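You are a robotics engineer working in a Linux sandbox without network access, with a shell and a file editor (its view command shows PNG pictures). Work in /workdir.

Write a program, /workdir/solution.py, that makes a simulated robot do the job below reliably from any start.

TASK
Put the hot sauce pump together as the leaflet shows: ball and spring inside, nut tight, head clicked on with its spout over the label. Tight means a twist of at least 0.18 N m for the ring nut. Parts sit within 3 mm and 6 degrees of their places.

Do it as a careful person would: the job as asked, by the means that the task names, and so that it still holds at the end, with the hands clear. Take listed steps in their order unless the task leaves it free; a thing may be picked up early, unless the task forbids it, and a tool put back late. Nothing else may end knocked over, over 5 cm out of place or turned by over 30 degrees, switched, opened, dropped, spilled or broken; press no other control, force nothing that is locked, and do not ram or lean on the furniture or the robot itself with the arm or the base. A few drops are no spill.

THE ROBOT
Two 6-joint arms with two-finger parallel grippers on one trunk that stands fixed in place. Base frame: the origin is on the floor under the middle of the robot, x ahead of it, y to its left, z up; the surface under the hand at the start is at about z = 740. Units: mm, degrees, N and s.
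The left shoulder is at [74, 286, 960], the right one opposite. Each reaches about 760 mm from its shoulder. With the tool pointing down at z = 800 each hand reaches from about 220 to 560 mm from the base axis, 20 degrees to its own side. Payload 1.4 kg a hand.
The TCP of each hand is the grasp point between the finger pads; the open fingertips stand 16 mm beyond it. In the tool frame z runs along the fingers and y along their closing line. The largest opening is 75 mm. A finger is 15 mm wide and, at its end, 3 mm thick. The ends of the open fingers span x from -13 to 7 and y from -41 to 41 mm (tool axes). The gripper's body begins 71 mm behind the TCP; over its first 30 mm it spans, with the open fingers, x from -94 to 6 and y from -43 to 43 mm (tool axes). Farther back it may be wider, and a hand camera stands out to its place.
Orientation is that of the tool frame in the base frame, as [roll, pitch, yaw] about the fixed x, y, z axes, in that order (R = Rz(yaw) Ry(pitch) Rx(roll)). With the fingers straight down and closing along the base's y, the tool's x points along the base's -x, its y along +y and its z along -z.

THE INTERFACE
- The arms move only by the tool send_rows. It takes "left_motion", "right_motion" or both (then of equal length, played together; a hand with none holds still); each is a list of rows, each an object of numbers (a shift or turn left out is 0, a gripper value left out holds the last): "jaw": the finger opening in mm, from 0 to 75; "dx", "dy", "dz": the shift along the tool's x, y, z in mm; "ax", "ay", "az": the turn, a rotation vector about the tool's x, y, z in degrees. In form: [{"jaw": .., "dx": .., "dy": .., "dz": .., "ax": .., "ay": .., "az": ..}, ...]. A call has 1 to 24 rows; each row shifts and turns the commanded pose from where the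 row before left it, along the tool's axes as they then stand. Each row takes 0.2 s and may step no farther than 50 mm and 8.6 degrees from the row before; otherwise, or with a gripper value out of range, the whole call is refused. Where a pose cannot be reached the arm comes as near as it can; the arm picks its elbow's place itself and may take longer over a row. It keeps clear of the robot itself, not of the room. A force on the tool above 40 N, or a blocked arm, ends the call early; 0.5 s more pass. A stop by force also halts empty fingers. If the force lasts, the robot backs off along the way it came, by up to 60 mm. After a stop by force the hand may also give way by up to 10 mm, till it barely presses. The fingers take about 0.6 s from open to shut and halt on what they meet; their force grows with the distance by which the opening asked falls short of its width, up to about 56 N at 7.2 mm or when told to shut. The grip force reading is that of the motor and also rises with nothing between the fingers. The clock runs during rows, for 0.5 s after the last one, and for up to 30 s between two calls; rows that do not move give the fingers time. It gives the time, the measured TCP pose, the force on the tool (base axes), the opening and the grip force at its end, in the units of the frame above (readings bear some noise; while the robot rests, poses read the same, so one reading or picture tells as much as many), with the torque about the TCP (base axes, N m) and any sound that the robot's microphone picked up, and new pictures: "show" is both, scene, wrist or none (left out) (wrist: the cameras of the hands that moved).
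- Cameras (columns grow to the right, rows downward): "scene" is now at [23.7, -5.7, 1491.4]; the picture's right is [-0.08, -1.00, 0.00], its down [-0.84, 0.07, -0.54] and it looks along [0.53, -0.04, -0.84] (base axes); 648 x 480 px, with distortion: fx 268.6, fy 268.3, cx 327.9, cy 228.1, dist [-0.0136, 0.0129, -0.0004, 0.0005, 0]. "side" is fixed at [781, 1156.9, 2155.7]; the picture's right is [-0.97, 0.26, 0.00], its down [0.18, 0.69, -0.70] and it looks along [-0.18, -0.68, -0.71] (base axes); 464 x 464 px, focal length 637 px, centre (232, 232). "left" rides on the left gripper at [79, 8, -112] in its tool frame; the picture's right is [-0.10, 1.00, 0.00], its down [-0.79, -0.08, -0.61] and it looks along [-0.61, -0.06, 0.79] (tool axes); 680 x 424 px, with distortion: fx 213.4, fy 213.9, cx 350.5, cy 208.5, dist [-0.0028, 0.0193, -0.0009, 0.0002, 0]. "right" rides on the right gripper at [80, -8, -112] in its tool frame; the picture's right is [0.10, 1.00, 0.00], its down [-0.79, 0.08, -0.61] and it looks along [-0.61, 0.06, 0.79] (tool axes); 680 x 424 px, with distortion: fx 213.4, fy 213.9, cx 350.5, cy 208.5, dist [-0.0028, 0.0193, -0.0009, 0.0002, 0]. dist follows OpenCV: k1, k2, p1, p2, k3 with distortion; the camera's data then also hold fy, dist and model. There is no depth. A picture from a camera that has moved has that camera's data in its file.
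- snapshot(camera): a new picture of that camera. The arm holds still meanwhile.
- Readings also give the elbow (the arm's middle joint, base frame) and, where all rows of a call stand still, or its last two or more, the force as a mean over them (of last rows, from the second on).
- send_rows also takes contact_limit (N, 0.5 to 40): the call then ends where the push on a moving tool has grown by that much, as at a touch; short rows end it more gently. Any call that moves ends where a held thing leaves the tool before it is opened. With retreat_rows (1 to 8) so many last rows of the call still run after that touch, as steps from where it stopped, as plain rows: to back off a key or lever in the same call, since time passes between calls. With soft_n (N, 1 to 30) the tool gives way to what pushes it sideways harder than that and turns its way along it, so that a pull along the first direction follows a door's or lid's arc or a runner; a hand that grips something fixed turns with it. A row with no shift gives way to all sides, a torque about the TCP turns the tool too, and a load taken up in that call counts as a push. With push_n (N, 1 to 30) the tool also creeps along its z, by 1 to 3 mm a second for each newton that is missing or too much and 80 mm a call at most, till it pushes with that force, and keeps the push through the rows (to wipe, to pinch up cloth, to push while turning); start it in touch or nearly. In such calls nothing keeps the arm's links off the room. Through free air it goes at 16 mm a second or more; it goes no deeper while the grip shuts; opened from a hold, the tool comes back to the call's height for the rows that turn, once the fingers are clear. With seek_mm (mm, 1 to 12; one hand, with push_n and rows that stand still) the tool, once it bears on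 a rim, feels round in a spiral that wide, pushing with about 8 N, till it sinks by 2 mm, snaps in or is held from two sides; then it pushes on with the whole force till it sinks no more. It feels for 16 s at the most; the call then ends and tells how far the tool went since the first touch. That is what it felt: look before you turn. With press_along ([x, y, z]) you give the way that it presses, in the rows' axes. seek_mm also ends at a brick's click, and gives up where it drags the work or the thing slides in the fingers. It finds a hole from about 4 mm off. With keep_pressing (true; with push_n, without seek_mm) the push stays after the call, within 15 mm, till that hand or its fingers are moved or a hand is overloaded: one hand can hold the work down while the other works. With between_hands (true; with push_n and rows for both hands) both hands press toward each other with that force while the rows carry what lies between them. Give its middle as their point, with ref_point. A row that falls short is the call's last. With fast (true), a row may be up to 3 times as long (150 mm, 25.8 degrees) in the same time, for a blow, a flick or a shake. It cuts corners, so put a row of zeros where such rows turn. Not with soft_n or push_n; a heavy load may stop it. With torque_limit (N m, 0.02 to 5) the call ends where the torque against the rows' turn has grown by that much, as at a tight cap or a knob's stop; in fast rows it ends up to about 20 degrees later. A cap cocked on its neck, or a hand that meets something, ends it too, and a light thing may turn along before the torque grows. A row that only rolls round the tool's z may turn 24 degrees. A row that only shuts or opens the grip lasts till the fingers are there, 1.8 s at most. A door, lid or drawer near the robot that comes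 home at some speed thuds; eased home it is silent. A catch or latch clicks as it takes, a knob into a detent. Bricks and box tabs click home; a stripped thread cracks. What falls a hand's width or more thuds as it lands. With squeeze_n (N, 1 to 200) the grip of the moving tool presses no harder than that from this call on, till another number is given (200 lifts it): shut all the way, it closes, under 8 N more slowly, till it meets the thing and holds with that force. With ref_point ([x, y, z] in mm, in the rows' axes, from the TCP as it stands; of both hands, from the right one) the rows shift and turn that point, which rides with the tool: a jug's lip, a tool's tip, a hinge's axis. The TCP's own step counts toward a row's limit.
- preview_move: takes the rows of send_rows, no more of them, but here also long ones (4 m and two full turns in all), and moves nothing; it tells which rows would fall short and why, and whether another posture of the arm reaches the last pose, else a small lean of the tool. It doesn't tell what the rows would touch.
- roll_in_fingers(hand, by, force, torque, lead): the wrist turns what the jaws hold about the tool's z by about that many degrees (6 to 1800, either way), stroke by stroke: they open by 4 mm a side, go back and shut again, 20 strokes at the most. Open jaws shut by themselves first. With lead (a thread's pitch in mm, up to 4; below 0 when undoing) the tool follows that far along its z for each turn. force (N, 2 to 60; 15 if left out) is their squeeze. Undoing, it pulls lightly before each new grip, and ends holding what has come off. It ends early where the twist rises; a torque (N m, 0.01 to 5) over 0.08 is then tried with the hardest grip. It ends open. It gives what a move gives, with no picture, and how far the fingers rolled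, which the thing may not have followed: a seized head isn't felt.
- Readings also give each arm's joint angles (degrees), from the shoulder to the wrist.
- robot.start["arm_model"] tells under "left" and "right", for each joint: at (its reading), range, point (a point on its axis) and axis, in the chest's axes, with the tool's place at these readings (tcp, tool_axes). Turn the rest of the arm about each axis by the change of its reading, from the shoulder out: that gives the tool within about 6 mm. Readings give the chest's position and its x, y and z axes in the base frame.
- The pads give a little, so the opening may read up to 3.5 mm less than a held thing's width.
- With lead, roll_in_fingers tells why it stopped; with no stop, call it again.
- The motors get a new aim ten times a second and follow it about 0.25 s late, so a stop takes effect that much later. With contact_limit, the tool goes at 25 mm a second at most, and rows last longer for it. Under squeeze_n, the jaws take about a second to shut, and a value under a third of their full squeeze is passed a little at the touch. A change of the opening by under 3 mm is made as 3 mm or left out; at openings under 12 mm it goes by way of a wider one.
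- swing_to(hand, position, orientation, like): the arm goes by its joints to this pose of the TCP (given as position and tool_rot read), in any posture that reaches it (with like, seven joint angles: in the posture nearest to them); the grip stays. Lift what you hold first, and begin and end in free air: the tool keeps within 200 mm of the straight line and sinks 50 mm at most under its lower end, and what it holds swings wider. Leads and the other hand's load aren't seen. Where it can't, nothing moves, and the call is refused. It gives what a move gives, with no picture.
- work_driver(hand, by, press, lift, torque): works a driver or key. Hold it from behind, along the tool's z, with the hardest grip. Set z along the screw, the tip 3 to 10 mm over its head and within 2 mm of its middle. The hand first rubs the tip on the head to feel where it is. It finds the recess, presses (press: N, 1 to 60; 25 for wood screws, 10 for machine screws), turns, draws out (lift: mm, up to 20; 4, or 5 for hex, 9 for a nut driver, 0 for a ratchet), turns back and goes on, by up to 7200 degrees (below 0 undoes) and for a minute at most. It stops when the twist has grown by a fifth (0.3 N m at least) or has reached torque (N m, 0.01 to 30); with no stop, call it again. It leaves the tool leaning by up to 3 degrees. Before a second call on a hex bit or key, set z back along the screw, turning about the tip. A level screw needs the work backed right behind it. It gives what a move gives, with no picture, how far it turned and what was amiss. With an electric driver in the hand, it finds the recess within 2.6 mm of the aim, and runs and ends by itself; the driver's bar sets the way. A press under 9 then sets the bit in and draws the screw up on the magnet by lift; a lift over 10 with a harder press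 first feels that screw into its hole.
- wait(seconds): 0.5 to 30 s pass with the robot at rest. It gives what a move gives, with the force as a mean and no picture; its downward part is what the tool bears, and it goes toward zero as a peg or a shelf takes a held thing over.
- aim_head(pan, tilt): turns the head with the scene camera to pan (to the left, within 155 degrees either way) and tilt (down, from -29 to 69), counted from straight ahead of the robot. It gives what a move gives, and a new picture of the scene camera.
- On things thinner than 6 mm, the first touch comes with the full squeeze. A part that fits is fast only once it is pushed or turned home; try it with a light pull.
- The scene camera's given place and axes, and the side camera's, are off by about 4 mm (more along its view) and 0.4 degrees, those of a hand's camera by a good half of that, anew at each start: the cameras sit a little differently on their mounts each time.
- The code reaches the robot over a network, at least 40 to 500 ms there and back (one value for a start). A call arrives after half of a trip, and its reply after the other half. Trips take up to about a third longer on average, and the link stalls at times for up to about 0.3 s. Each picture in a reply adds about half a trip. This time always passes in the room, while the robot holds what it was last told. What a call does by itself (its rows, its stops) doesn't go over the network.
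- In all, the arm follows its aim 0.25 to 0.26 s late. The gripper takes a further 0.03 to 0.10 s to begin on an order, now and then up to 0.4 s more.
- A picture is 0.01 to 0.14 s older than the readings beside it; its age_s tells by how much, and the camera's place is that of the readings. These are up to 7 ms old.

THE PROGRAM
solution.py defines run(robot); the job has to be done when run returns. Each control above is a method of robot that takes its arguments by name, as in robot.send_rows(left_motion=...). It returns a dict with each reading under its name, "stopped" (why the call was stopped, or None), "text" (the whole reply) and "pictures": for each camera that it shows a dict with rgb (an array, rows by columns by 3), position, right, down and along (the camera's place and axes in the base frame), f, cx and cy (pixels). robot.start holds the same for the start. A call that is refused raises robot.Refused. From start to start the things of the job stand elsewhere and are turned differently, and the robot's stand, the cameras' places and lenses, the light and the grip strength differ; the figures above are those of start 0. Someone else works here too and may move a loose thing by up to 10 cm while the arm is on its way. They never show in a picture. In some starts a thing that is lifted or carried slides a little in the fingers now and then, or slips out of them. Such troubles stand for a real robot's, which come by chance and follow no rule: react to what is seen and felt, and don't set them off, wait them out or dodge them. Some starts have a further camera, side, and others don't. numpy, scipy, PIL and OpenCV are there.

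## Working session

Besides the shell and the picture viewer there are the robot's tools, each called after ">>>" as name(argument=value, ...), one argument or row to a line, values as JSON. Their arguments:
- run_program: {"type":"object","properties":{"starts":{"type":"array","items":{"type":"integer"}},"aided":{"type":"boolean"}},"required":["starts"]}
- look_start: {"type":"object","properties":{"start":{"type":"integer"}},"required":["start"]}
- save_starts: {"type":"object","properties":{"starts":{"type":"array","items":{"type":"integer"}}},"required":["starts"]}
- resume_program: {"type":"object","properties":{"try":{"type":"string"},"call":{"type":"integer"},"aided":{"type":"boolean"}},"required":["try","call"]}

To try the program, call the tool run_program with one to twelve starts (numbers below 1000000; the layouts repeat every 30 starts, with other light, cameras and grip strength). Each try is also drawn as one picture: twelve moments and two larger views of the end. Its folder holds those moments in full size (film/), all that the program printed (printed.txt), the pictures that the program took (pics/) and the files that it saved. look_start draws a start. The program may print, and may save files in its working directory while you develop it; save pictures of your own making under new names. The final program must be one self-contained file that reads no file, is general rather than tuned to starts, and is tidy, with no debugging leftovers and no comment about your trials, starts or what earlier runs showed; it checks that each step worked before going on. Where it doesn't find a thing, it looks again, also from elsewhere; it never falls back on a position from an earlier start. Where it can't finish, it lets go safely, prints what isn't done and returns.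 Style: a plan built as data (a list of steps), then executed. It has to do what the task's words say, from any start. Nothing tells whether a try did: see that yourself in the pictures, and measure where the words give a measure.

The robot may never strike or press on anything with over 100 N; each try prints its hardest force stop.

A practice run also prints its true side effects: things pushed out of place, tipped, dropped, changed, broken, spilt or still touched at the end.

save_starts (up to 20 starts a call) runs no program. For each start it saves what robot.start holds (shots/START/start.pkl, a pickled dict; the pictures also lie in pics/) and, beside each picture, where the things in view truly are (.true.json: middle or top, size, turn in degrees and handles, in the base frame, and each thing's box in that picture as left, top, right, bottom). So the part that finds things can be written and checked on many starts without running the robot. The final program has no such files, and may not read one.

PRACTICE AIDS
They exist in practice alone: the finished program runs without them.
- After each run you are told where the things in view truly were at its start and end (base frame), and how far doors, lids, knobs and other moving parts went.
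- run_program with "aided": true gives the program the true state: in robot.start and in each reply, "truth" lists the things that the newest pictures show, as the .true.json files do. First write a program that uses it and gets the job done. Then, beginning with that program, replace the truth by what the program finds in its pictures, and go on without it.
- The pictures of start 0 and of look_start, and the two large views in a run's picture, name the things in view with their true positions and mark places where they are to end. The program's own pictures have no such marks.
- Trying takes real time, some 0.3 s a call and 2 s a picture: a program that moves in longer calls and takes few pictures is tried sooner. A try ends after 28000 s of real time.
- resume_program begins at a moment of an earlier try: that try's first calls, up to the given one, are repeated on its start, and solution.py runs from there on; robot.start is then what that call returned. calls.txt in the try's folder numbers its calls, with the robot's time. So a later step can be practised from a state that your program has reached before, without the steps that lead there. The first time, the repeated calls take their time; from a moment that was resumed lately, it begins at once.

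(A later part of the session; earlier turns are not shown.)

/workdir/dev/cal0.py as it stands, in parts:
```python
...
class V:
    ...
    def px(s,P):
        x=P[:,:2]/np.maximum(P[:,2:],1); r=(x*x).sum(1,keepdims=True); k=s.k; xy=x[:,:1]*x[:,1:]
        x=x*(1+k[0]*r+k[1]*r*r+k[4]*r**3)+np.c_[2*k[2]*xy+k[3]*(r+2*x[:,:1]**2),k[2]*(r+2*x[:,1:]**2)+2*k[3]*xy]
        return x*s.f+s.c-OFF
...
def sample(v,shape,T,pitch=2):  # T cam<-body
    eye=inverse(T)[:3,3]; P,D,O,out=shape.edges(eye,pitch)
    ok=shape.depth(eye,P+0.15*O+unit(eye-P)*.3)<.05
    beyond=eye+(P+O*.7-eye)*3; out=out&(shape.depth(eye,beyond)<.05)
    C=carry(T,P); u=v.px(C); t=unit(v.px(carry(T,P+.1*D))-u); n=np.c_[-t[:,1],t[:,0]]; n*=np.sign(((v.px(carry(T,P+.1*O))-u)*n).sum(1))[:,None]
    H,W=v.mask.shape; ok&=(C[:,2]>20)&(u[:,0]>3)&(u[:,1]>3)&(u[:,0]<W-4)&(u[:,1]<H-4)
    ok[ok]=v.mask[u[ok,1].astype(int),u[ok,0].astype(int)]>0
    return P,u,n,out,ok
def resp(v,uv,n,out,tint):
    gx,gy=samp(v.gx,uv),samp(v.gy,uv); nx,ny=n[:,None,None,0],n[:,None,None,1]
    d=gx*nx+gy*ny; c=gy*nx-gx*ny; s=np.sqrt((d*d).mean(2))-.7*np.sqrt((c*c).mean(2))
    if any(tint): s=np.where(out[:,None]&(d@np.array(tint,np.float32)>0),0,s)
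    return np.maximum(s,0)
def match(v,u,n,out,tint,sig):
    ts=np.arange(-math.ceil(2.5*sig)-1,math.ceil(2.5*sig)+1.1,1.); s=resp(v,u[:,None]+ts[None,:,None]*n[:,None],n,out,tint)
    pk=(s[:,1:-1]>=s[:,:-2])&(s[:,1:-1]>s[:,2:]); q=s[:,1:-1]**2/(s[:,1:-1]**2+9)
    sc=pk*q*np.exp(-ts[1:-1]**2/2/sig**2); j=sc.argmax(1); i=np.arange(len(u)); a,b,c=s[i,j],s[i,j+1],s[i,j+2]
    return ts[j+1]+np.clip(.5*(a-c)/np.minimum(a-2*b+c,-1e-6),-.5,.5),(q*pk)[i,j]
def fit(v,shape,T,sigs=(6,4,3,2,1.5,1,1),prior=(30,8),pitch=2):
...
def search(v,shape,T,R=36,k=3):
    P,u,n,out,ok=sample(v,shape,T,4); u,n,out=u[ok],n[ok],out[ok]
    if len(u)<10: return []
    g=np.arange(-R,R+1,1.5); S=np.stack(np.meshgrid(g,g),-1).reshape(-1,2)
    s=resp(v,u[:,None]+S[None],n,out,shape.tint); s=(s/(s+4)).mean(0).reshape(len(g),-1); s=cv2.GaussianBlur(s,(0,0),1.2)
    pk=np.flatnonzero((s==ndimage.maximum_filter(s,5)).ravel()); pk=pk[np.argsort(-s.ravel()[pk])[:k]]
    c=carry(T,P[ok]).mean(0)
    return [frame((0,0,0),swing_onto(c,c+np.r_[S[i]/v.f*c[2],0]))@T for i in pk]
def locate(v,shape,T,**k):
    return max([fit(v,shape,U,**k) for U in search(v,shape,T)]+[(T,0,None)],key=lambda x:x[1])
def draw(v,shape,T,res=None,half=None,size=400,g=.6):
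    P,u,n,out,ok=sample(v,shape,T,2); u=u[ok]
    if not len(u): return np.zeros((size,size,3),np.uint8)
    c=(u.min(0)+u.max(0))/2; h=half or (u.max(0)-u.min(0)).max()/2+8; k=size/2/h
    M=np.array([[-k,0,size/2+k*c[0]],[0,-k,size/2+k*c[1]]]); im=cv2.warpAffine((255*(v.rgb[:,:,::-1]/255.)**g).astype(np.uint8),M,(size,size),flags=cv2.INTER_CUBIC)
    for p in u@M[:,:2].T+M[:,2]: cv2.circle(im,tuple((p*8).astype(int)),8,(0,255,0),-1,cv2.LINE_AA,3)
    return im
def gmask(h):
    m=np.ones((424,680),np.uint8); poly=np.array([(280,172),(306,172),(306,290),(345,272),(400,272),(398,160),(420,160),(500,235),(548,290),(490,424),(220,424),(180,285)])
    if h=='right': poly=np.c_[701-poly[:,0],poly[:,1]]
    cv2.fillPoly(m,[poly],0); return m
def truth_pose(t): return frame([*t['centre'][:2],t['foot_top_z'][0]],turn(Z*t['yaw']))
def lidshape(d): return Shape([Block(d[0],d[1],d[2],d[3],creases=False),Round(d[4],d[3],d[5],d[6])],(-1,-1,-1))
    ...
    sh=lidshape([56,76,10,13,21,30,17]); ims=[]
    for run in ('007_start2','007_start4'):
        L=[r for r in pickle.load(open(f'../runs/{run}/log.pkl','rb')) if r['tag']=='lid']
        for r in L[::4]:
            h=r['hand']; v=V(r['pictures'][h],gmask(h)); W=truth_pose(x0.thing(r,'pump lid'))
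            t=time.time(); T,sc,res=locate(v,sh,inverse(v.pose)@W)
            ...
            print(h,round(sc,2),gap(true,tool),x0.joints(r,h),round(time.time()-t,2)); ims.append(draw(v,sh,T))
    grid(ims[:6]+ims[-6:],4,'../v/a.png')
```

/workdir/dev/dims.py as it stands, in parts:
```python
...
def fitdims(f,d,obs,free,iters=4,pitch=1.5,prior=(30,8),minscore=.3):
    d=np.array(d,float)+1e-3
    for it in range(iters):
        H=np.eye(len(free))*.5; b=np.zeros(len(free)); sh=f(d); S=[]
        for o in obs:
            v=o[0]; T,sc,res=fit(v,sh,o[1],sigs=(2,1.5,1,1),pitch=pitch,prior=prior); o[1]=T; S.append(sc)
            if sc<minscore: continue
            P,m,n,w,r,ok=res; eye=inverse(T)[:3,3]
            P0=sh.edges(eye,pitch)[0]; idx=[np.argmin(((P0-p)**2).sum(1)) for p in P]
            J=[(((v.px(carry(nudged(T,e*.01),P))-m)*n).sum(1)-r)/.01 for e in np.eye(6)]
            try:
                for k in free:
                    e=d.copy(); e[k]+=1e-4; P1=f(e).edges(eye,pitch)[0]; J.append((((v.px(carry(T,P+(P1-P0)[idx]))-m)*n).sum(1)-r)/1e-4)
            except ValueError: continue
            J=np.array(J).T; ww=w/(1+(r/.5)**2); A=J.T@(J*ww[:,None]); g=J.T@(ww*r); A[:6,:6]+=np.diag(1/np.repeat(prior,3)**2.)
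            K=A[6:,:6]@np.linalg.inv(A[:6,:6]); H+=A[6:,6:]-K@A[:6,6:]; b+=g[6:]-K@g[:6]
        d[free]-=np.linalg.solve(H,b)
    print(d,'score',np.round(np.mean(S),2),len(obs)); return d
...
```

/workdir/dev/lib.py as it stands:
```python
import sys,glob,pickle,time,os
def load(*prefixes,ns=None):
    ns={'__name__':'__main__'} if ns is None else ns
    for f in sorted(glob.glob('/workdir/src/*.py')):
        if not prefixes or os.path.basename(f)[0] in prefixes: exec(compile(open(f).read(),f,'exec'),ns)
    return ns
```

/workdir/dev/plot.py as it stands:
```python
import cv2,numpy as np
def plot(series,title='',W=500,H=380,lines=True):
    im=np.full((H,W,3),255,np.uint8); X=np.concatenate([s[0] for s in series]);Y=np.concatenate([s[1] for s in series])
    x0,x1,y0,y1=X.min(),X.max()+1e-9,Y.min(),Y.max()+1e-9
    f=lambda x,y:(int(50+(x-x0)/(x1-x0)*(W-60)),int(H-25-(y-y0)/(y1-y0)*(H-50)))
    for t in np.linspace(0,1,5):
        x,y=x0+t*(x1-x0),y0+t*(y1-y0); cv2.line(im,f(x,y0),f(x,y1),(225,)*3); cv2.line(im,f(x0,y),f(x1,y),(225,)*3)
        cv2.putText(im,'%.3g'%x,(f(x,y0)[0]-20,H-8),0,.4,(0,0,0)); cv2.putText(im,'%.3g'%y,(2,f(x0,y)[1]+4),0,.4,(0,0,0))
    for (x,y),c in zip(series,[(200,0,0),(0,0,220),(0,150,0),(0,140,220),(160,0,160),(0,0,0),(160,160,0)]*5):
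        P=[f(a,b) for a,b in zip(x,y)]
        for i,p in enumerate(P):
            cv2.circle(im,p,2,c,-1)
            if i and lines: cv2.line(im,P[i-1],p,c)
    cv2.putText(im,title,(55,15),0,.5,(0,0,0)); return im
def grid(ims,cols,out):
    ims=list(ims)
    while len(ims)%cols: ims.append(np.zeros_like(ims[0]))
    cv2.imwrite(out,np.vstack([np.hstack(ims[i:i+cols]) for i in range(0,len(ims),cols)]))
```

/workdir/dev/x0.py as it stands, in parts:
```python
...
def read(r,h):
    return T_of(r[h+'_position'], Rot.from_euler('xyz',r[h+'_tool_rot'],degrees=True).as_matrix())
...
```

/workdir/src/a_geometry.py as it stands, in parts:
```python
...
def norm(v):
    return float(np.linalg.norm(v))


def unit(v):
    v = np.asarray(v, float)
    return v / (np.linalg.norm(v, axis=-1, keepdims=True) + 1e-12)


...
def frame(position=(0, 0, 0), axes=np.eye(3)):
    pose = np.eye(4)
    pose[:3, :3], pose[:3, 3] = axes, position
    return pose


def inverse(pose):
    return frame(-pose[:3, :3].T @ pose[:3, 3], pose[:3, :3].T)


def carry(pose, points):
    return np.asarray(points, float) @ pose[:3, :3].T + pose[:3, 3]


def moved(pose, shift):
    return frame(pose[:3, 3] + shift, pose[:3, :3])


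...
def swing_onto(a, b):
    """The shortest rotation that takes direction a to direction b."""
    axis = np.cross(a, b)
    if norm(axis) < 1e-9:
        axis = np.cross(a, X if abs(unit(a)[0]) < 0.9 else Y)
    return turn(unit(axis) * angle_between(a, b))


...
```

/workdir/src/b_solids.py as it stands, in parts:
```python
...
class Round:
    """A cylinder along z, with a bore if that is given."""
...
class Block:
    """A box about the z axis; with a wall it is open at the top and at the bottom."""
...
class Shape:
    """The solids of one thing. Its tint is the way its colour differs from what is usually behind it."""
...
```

View /workdir/runs/008_start4/film.png

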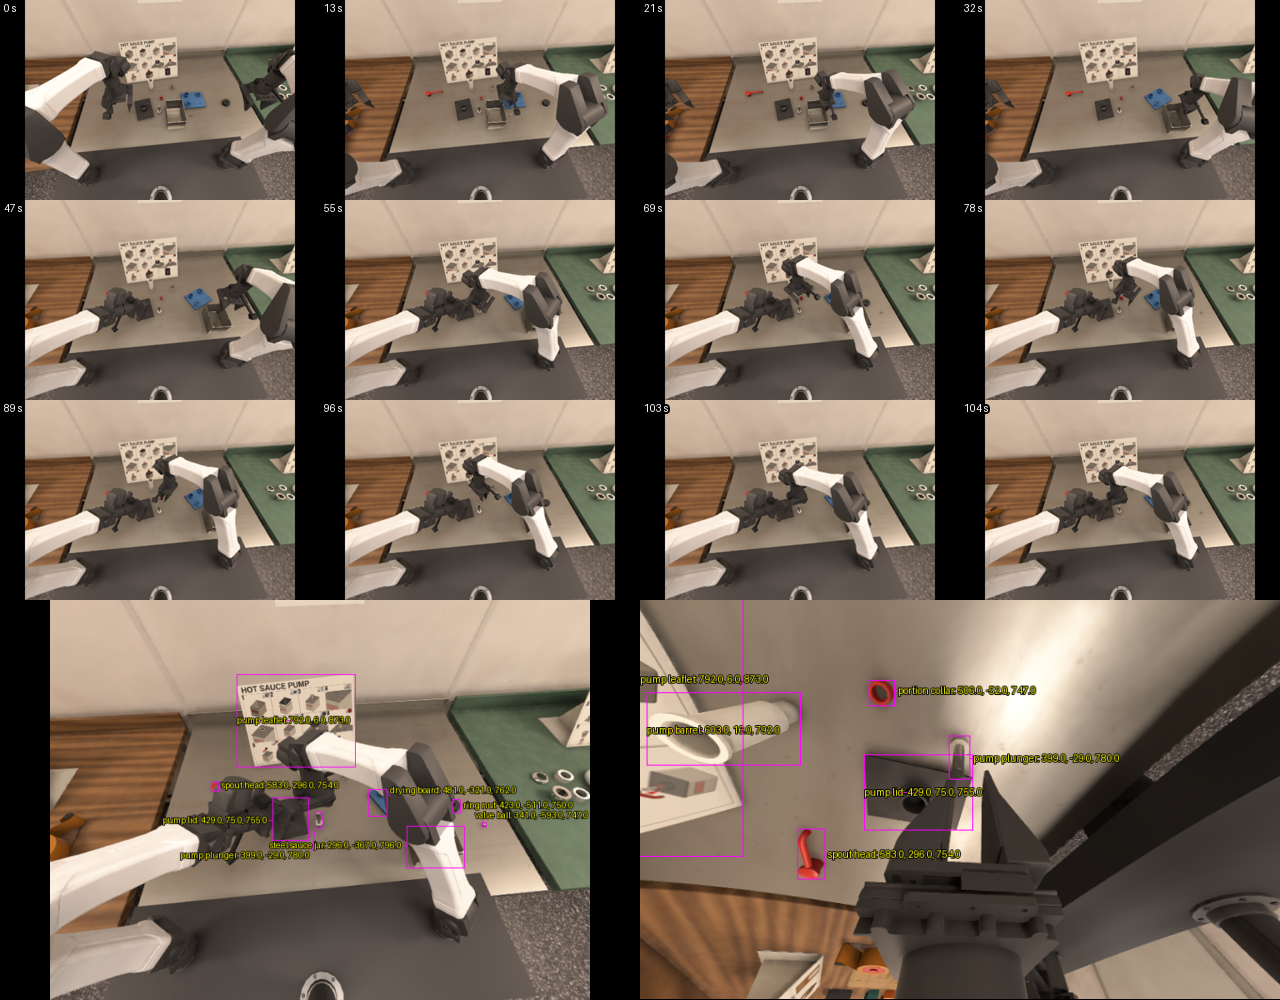

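View /workdir/v/a.png

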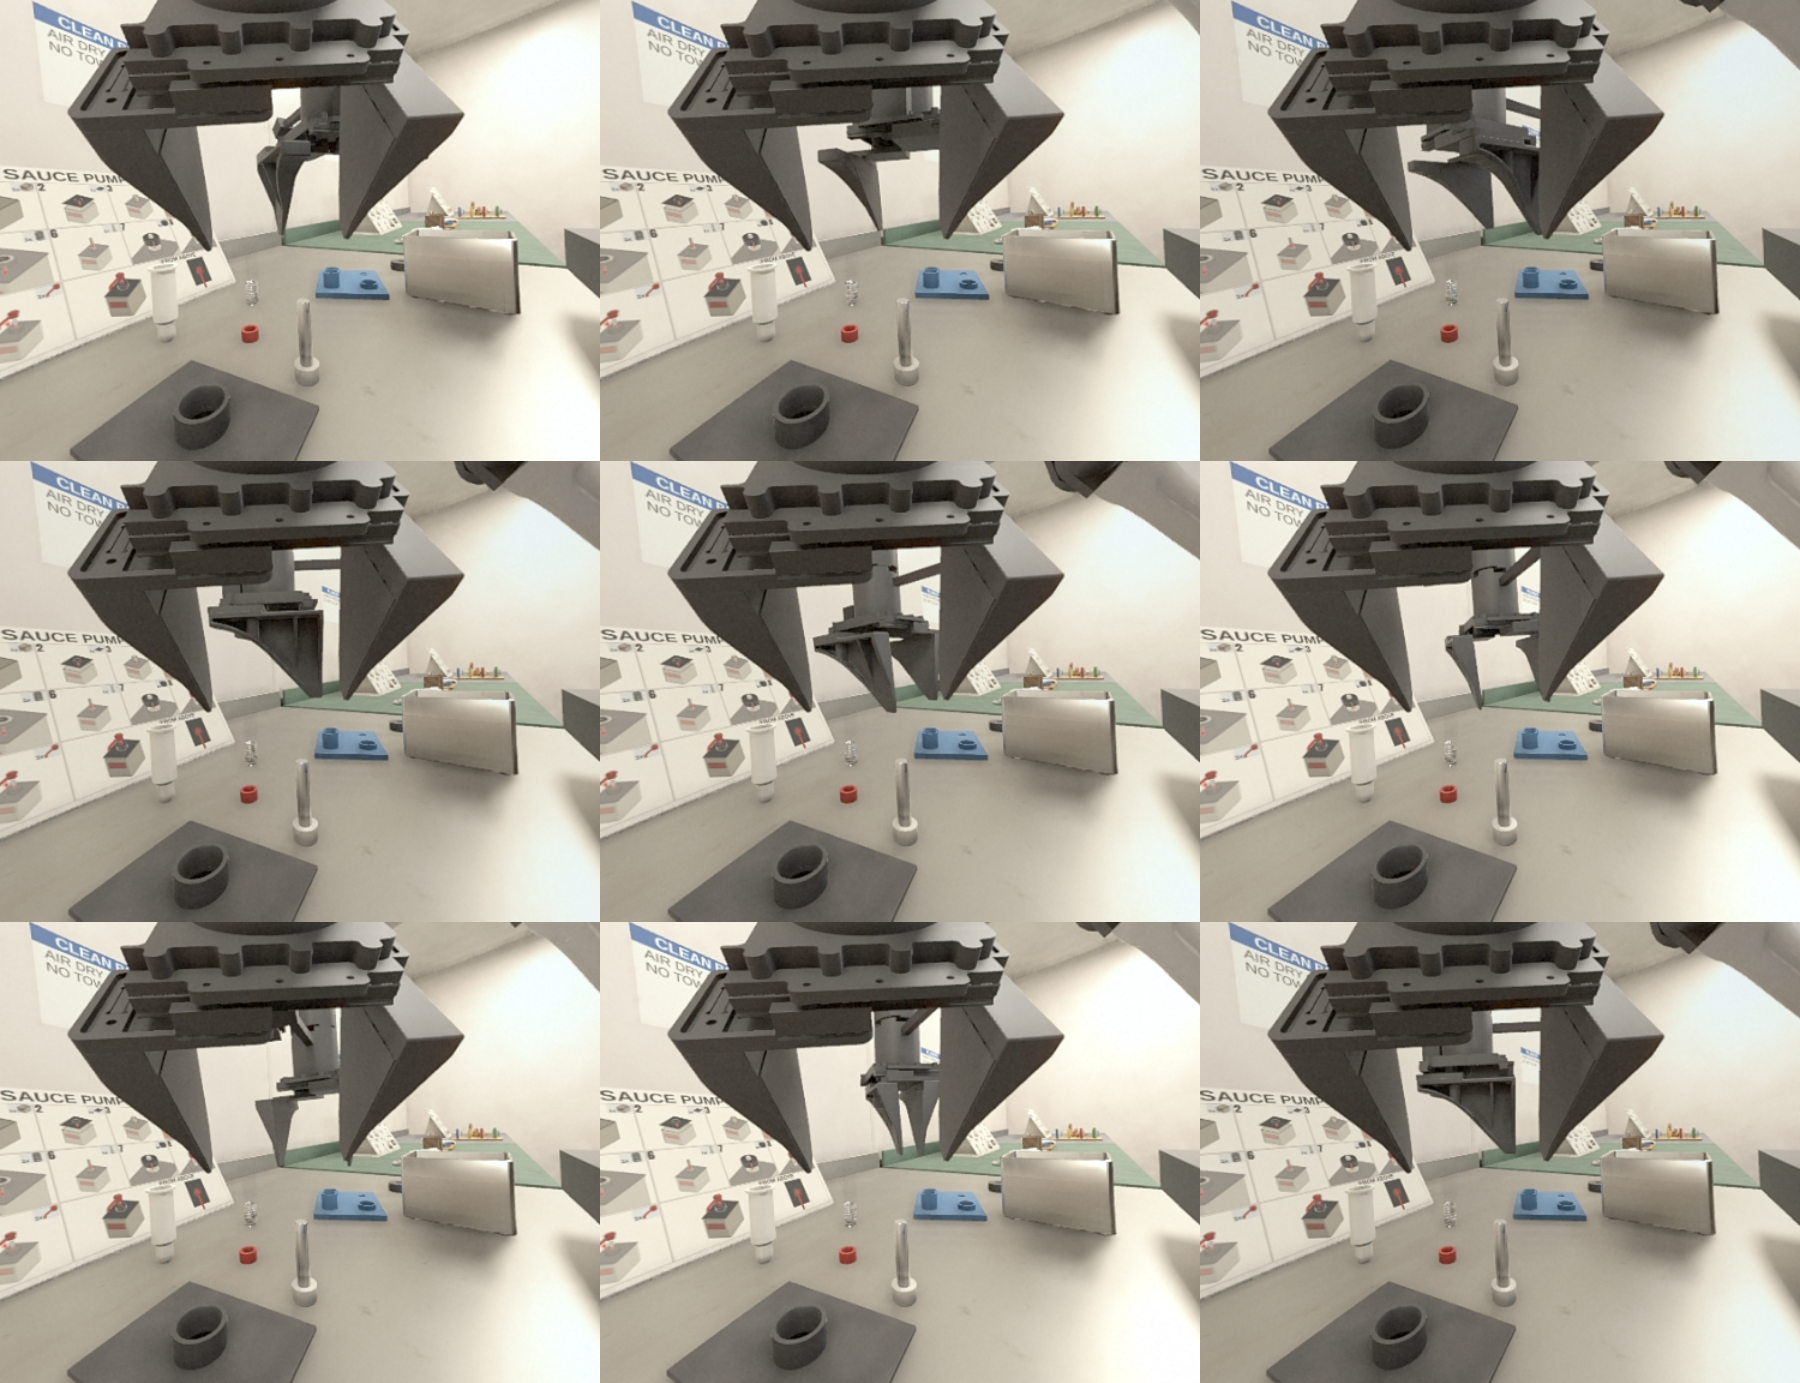

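```bash
cd /workdir/dev; cat > fingers.py <<'E'
from cal0 import *
from plot import grid
# own-camera finger outline: outer edge (x=XF, y=w/2+t(z)), slanted edge (x(z), y=w/2)
obs=[]
for s in range(30):
    d=pickle.load(open(f'../shots/{s}/start.pkl','rb'))
    for h in ('left','right'): obs.append(((s,h),V(d['pictures'][h]),d[h+'_width'],x0.read(d,h)))
for run,s in (('007_start2',2),('007_start4',4)):
    for r in pickle.load(open(f'../runs/{run}/log.pkl','rb')):
        h=r['hand']
        if r['tag']=='jaw' and r[h+'_width']>25: obs.append(((s,h),V(r['pictures'][h]),r[h+'_width'],x0.read(r,h)))
NOM={h:frame(np.mean([(inverse(o[3])@o[1].pose)[:3,3] for o in obs if o[0][1]==h],0),Rotation.from_matrix([(inverse(o[3])@o[1].pose)[:3,:3] for o in obs if o[0][1]==h]).mean().as_matrix()) for h in ('left','right')}
for h in NOM: print(h,NOM[h][:3,3],Rotation.from_matrix(NOM[h][:3,:3]).as_rotvec(degrees=True), np.std([(inverse(o[3])@o[1].pose)[:3,3] for o in obs if o[0][1]==h],0))
ZK=np.array([13,6,-4,-15,-30,-45]); 
def wire(d,w):
    t=d[:6]; xs=d[6:12]; P=[];D=[];O=[]
    for s in (-1,1):
        for pts,o in ((np.c_[np.full(6,d[12]),s*(w/2+t),ZK],[0,s,0]),(np.c_[xs,np.full(6,s*w/2),ZK],[0,-s,0]),(np.array([[d[13],s*(w/2+.8),16],[d[13],s*(w/2+2.2),16]]),[0,0,1])):
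            for a,b in zip(pts,pts[1:]):
                k=(np.arange(5)[:,None]+.5)/5; P.append(a+k*(b-a)); D.append(np.tile(unit(b-a),(5,1))); O.append(np.tile(o,(5,1)))
    return np.vstack(P),np.vstack(D),np.vstack(O).astype(float)
d=np.array([3.5,5,8,12,19,27,-8,-12,-18,-26,-38,-58,6,4.])
mount={o[0]:np.zeros(3) for o in obs}; keys=list(mount)
def geo(o,d,m):
    T=inverse(moved(NOM[o[0][1]],m)); P,D,O=wire(d,o[2]); v=o[1]; u=v.px(carry(T,P)); t=unit(v.px(carry(T,P+.1*D))-u); n=np.c_[-t[:,1],t[:,0]]; n*=np.sign(((v.px(carry(T,P+.1*O))-u)*n).sum(1))[:,None]
    return u,n
for o in obs[:60]:
    best=(-1,None)
    u,n=geo(o,d,np.zeros(3)); g=np.arange(-10,10.1,1); S=np.stack(np.meshgrid(g,g),-1).reshape(-1,2)
    s=resp(o[1],u[:,None]+S[None],n,np.ones(len(u),bool),(-1,-1,-1)); s=cv2.GaussianBlur((s/(s+8)).mean(0).reshape(21,21),(0,0),1.5); sh=S[s.argmax()]
    mount[o[0]]=-NOM[o[0][1]][:3,:3]@np.r_[sh*140/213,0]
for sig in (4,4,3,3,2,2,2,1.5,1.5,1,1,1):
    N=14+3*len(keys); H=np.zeros((N,N)); b=np.zeros(N); sc=[]
    for o in obs:
        m=mount[o[0]]; u,n=geo(o,d,m); t,w=match(o[1],u,n,np.ones(len(u),bool),(-1,-1,-1),sig); w=w/(1+(t/(.5*sig))**2); sc.append(np.median(np.abs(t)))
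        J=[((geo(o,d+e*.01,m)[0]-u)*n).sum(1)/.01 for e in np.eye(14)]+[((geo(o,d,m+e*.01)[0]-u)*n).sum(1)/.01 for e in np.eye(3)]
        J=np.array(J).T; k=keys.index(o[0]); ix=np.r_[:14,14+3*k:17+3*k]; H[np.ix_(ix,ix)]+=J.T@(J*w[:,None]); b[ix]+=J.T@(w*t)
    H[np.arange(14),np.arange(14)]+=.5; H[12,12]+=1e6; H[np.arange(14,N),np.arange(14,N)]+=1/4; b[14:]-=np.concatenate([mount[k] for k in keys])/4
    for ax in range(3):
        e=np.zeros(N); e[14+ax::3]=1; H+=np.outer(e,e)*100; b-=e*100*sum(mount[k][ax] for k in keys)
    x=np.linalg.solve(H,b); d+=x[:14]
    for i,k in enumerate(keys): mount[k]=mount[k]+x[14+3*i:17+3*i]
print(d,np.mean(sc),np.sort(sc)[-6:]); M=np.array(list(mount.values())); print(M.std(0),np.abs(M).max(0)); print([(k,mount[k]) for k in keys if k[0] in(2,4)])
ims=[]
for o in obs[:4]+obs[-4:]:
    u,n=geo(o,d,mount[o[0]]); k=2.2; im=cv2.resize((255*(o[1].rgb[155:300,230:470,::-1]/255.)**.6).astype(np.uint8),None,fx=k,fy=k,interpolation=cv2.INTER_CUBIC)
    for p in (u-[230,155]+.5)*k-.5: cv2.circle(im,tuple((p*8).astype(int)),8,(0,255,0),-1,cv2.LINE_AA,3)
    ims.append(im)
grid(ims[:3]+ims[-3:],3,'../v/a.png')
E
python3 fingers.py
```

```text
left [  79.71    7.91 -112.43] [-28.45 -31.37  91.78] [0.64 0.48 0.17]
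right [  79.67   -7.83 -112.83] [-30.57 -27.71  81.1 ] [0.23 0.24 0.26]
[  3.6    4.88   6.46   9.22  15.76  21.96  -5.23 -11.93 -19.62 -26.44 -36.36 -47.47   6.     5.98] 0.22511170074565637 [0.31 0.32 0.35 0.36 0.37 0.95]
[1.95 1.77 2.07] [6.11 5.24 6.14]
[((2, 'left'), array([-3.49, -0.35,  4.05])), ((2, 'right'), array([ 0.38, -1.45, -1.04])), ((4, 'left'), array([-0.92,  1.32,  0.85])), ((4, 'right'), array([ 1.11, -0.02, -1.8 ]))]
```

View /workdir/v/a.png

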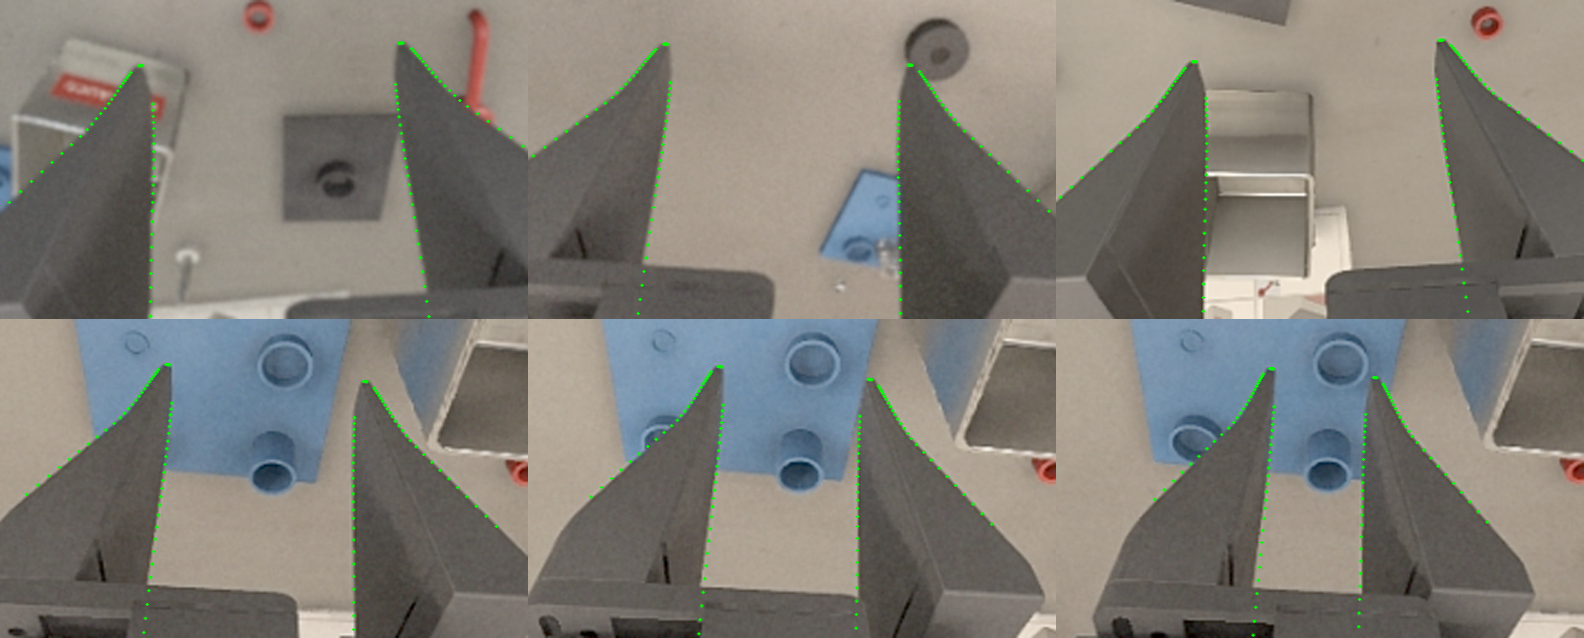

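```bash
cd /workdir/dev; cat > dims2.py <<'E'
from dims import *
from plot import grid
RED=(1,-1,-1)
def tube(a,b,r): a,b=np.array(a,float),np.array(b,float); return Round(r,0,norm(b-a),rims='',at=frame(a,swing_onto(Z,b-a)))
def headshape(d):
    return Shape([Round(d[0],0,d[1],rims='low'),Round(d[2],d[1],d[3]),tube([0,-d[2],d[4]],[0,-d[5],d[6]],d[7]),tube([0,-d[5],d[6]],[0,-d[8]+3,d[6]-4],d[7]),tube([0,-d[8]+3,d[6]-4],[0,-d[8],d[9]],d[7])],RED)
F={'pump barrel':(lambda d:Shape([Round(d[0],0,d[1],rims='low'),Round(d[2],d[1],d[3],d[5],rims='low'),Round(d[4],d[3],d[6],d[5])]),[11,20,16,101,19.5,13.5,104],[0,1,2,3,4,5]),
'pump plunger':(lambda d:Shape([Round(d[0],0,d[1]),Round(d[2],d[1],d[3],rims='high')]),[13,14,7,81],[0,1,2]),
'ring nut':(lambda d:Shape([Round(d[0],0,d[1],d[2])],(-1,-1,-1)),[25,21,8],[1,2]),
'portion collar':(lambda d:Shape([Round(d[0],0,d[1],d[2])],RED),[12,14,8],[1,2]),
'spout head':(headshape,[14,17,19,29,22,90,20,6,98,5],[0,1,3,4,5,6,7,8,9]),
'steel sauce jar':(lambda d:Shape([Block(d[0],d[1],0,d[2],d[3]),Block(d[0]-d[3],d[1]-d[3],d[2]-.5,d[2],.1,rims='high')]),[55,75,113,3],[0,2,3]),
'drying board':(lambda d:Shape([Block(d[0],d[1],0,d[2])],(-1,0,1)),[80,65,14],[1,2])}
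views=[]
for run in ('007_start2','007_start4','008_start4','005_start1'):
    for r in pickle.load(open(f'../runs/{run}/log.pkl','rb')):
        for h in ('left','right'):
            if h in r.get('pictures',{}) and r[h+'_width']>70:
                v=V(r['pictures'][h],gmask(h)); tr={t['name']:t for t in r['truth']}
                if 'pump lid' in tr:
                    W=truth_pose(tr['pump lid']); T,sc,res=locate(v,lidshape([56,76,8,12,21,30,17.1]),inverse(v.pose)@W)
                    if sc>.5 and len(res[0])>150: v.pose=W@inverse(T)
                views.append((v,tr))
ims=[]
for name,(f,d,free) in F.items():
    obs=[]
    for v,tr in views:
        if name not in tr or tr[name]['tilt']: continue
        W=truth_pose(tr[name])
        if name=='spout head': W=W@frame([0,42.5,0])
        T=inverse(v.pose)@W
        P,u,n,out,ok=sample(v,f(d),T,2)
        if T[2,3]>(330 if name in('steel sauce jar','drying board','spout head') else 250) or ok.sum()<.5*ok.size*(.6 if 'jar' in name else 1)*.7 or ok.sum()<20: continue
        T,sc,res=max([fit(v,f(d),U,prior=(6,1.5)) for U in search(v,f(d),T,R=15)]+[(T,0,None)],key=lambda x:x[1])
        if sc>.25: obs.append([v,T])
    print(name,end=' '); d=fitdims(f,d,obs,free,iters=8,prior=(6,.7),minscore=.25)
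    obs.sort(key=lambda o:o[1][2,3]); ims+=[draw(o[0],f(d),o[1],size=330) for o in obs[:3]]
grid(ims,6,'../v/a.png')
E
python3 dims2.py
```

```text
pump barrel [ 11.   20.   16.  101.   19.5  13.5 104. ] score 0.5 10
pump plunger [13.03 15.06  6.84 81.  ] score 0.64 22
ring nut [25.   20.3   7.91] score 0.73 8
portion collar [12.   14.13  8.34] score 0.84 26
spout head [14. 17. 19. 29. 22. 90. 20.  6. 98.  5.] score 0.59 17
steel sauce jar [ 55.  75. 113.   3.] score 0.55 60
drying board [80.   64.95 10.91] score 0.69 42
```

View /workdir/v/a.png

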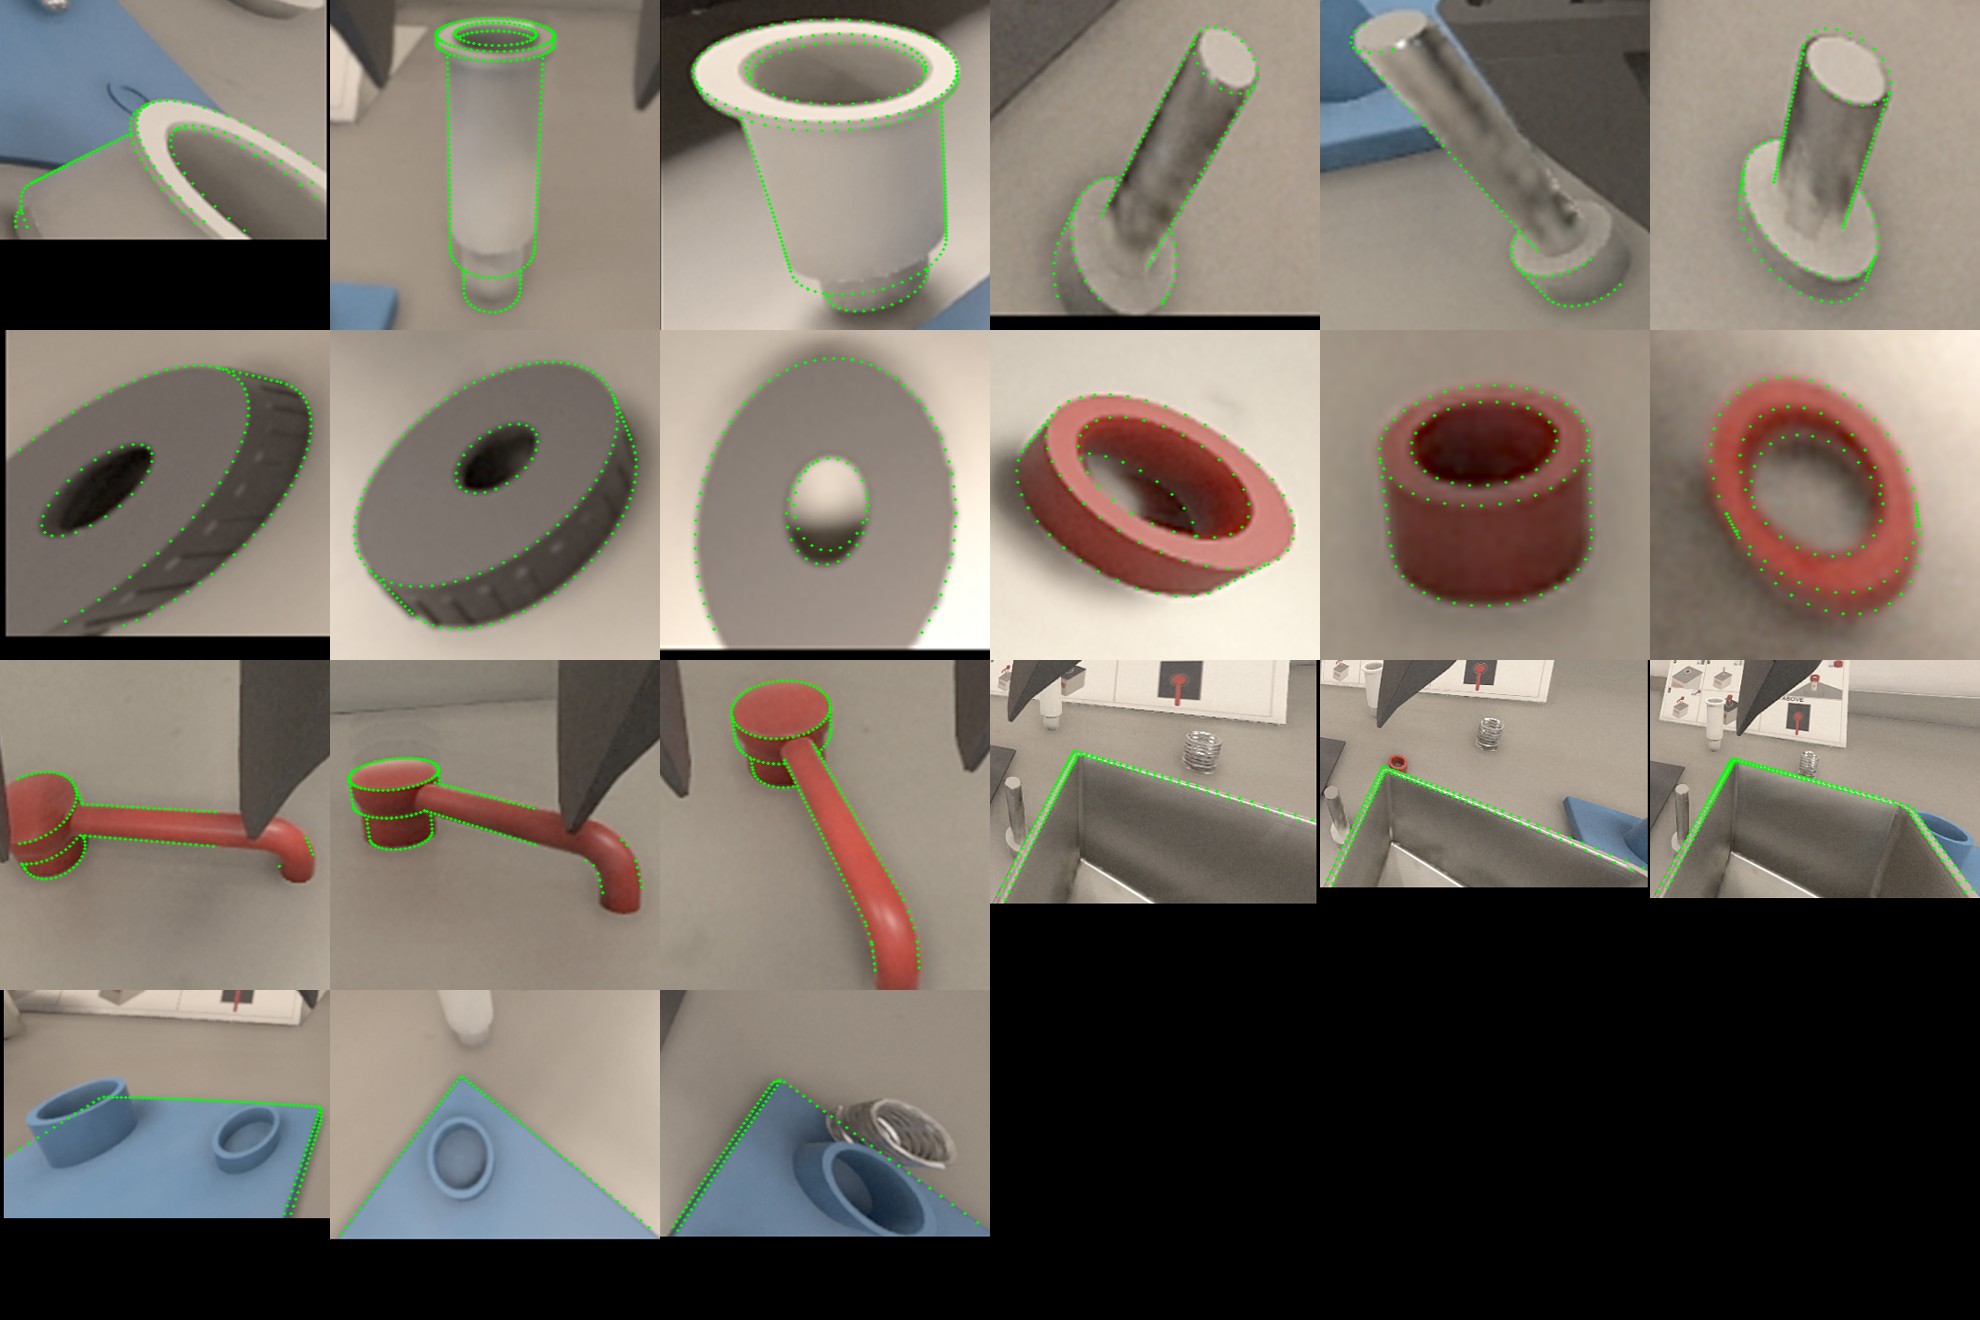

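```bash
cd /workdir/dev; sed -i 's/d=np.array(d,float)+1e-3/d=np.array(d,float)+np.random.default_rng(0).uniform(.003,.02,len(d))/' dims.py; python3 - <<'E'
s=open('dims2.py').read()
s=s.replace("[11,20,16,101,19.5,13.5,104]","[11,27,16,101.5,19.5,14,104]").replace("Round(d[2],d[1],d[3],d[5],rims='low'),Round(d[4],d[3],d[6],d[5])","Round(d[2],d[1],d[3],rims='low'),Round(d[4],d[3],d[6],d[5],rims='high')").replace("[0,1,2,3,4,5]),","[0,1,2,4,5]),")
s=s.replace("[14,17,19,29,22,90,20,6,98,5],[0,1,3,4,5,6,7,8,9]","[15,17,19,29,22,90,20,6,99,5],[0,1,2,3,4,5,6,7,8,9]")
s=s.replace("for name,(f,d,free) in F.items():","for name,(f,d,free) in F.items():\n    if name.split()[-1] not in ('barrel','head','jar'): continue")
s=s.replace("size=330) for o in obs[:3]]","size=400) for o in obs[1:9:2]]").replace("grid(ims,6","grid(ims,4")
open('dims2.py','w').write(s)
E
python3 dims2.py
```

```text
pump barrel [ 12.28  25.41  17.07 101.5   20.78  15.18 104.01] score 0.76 10
spout head [ 15.98  16.6   19.02  26.83  20.17  90.4   20.75   5.84 101.08   1.84] score 0.7 17
steel sauce jar [ 54.77  75.01 112.34   3.08] score 0.56 60
```

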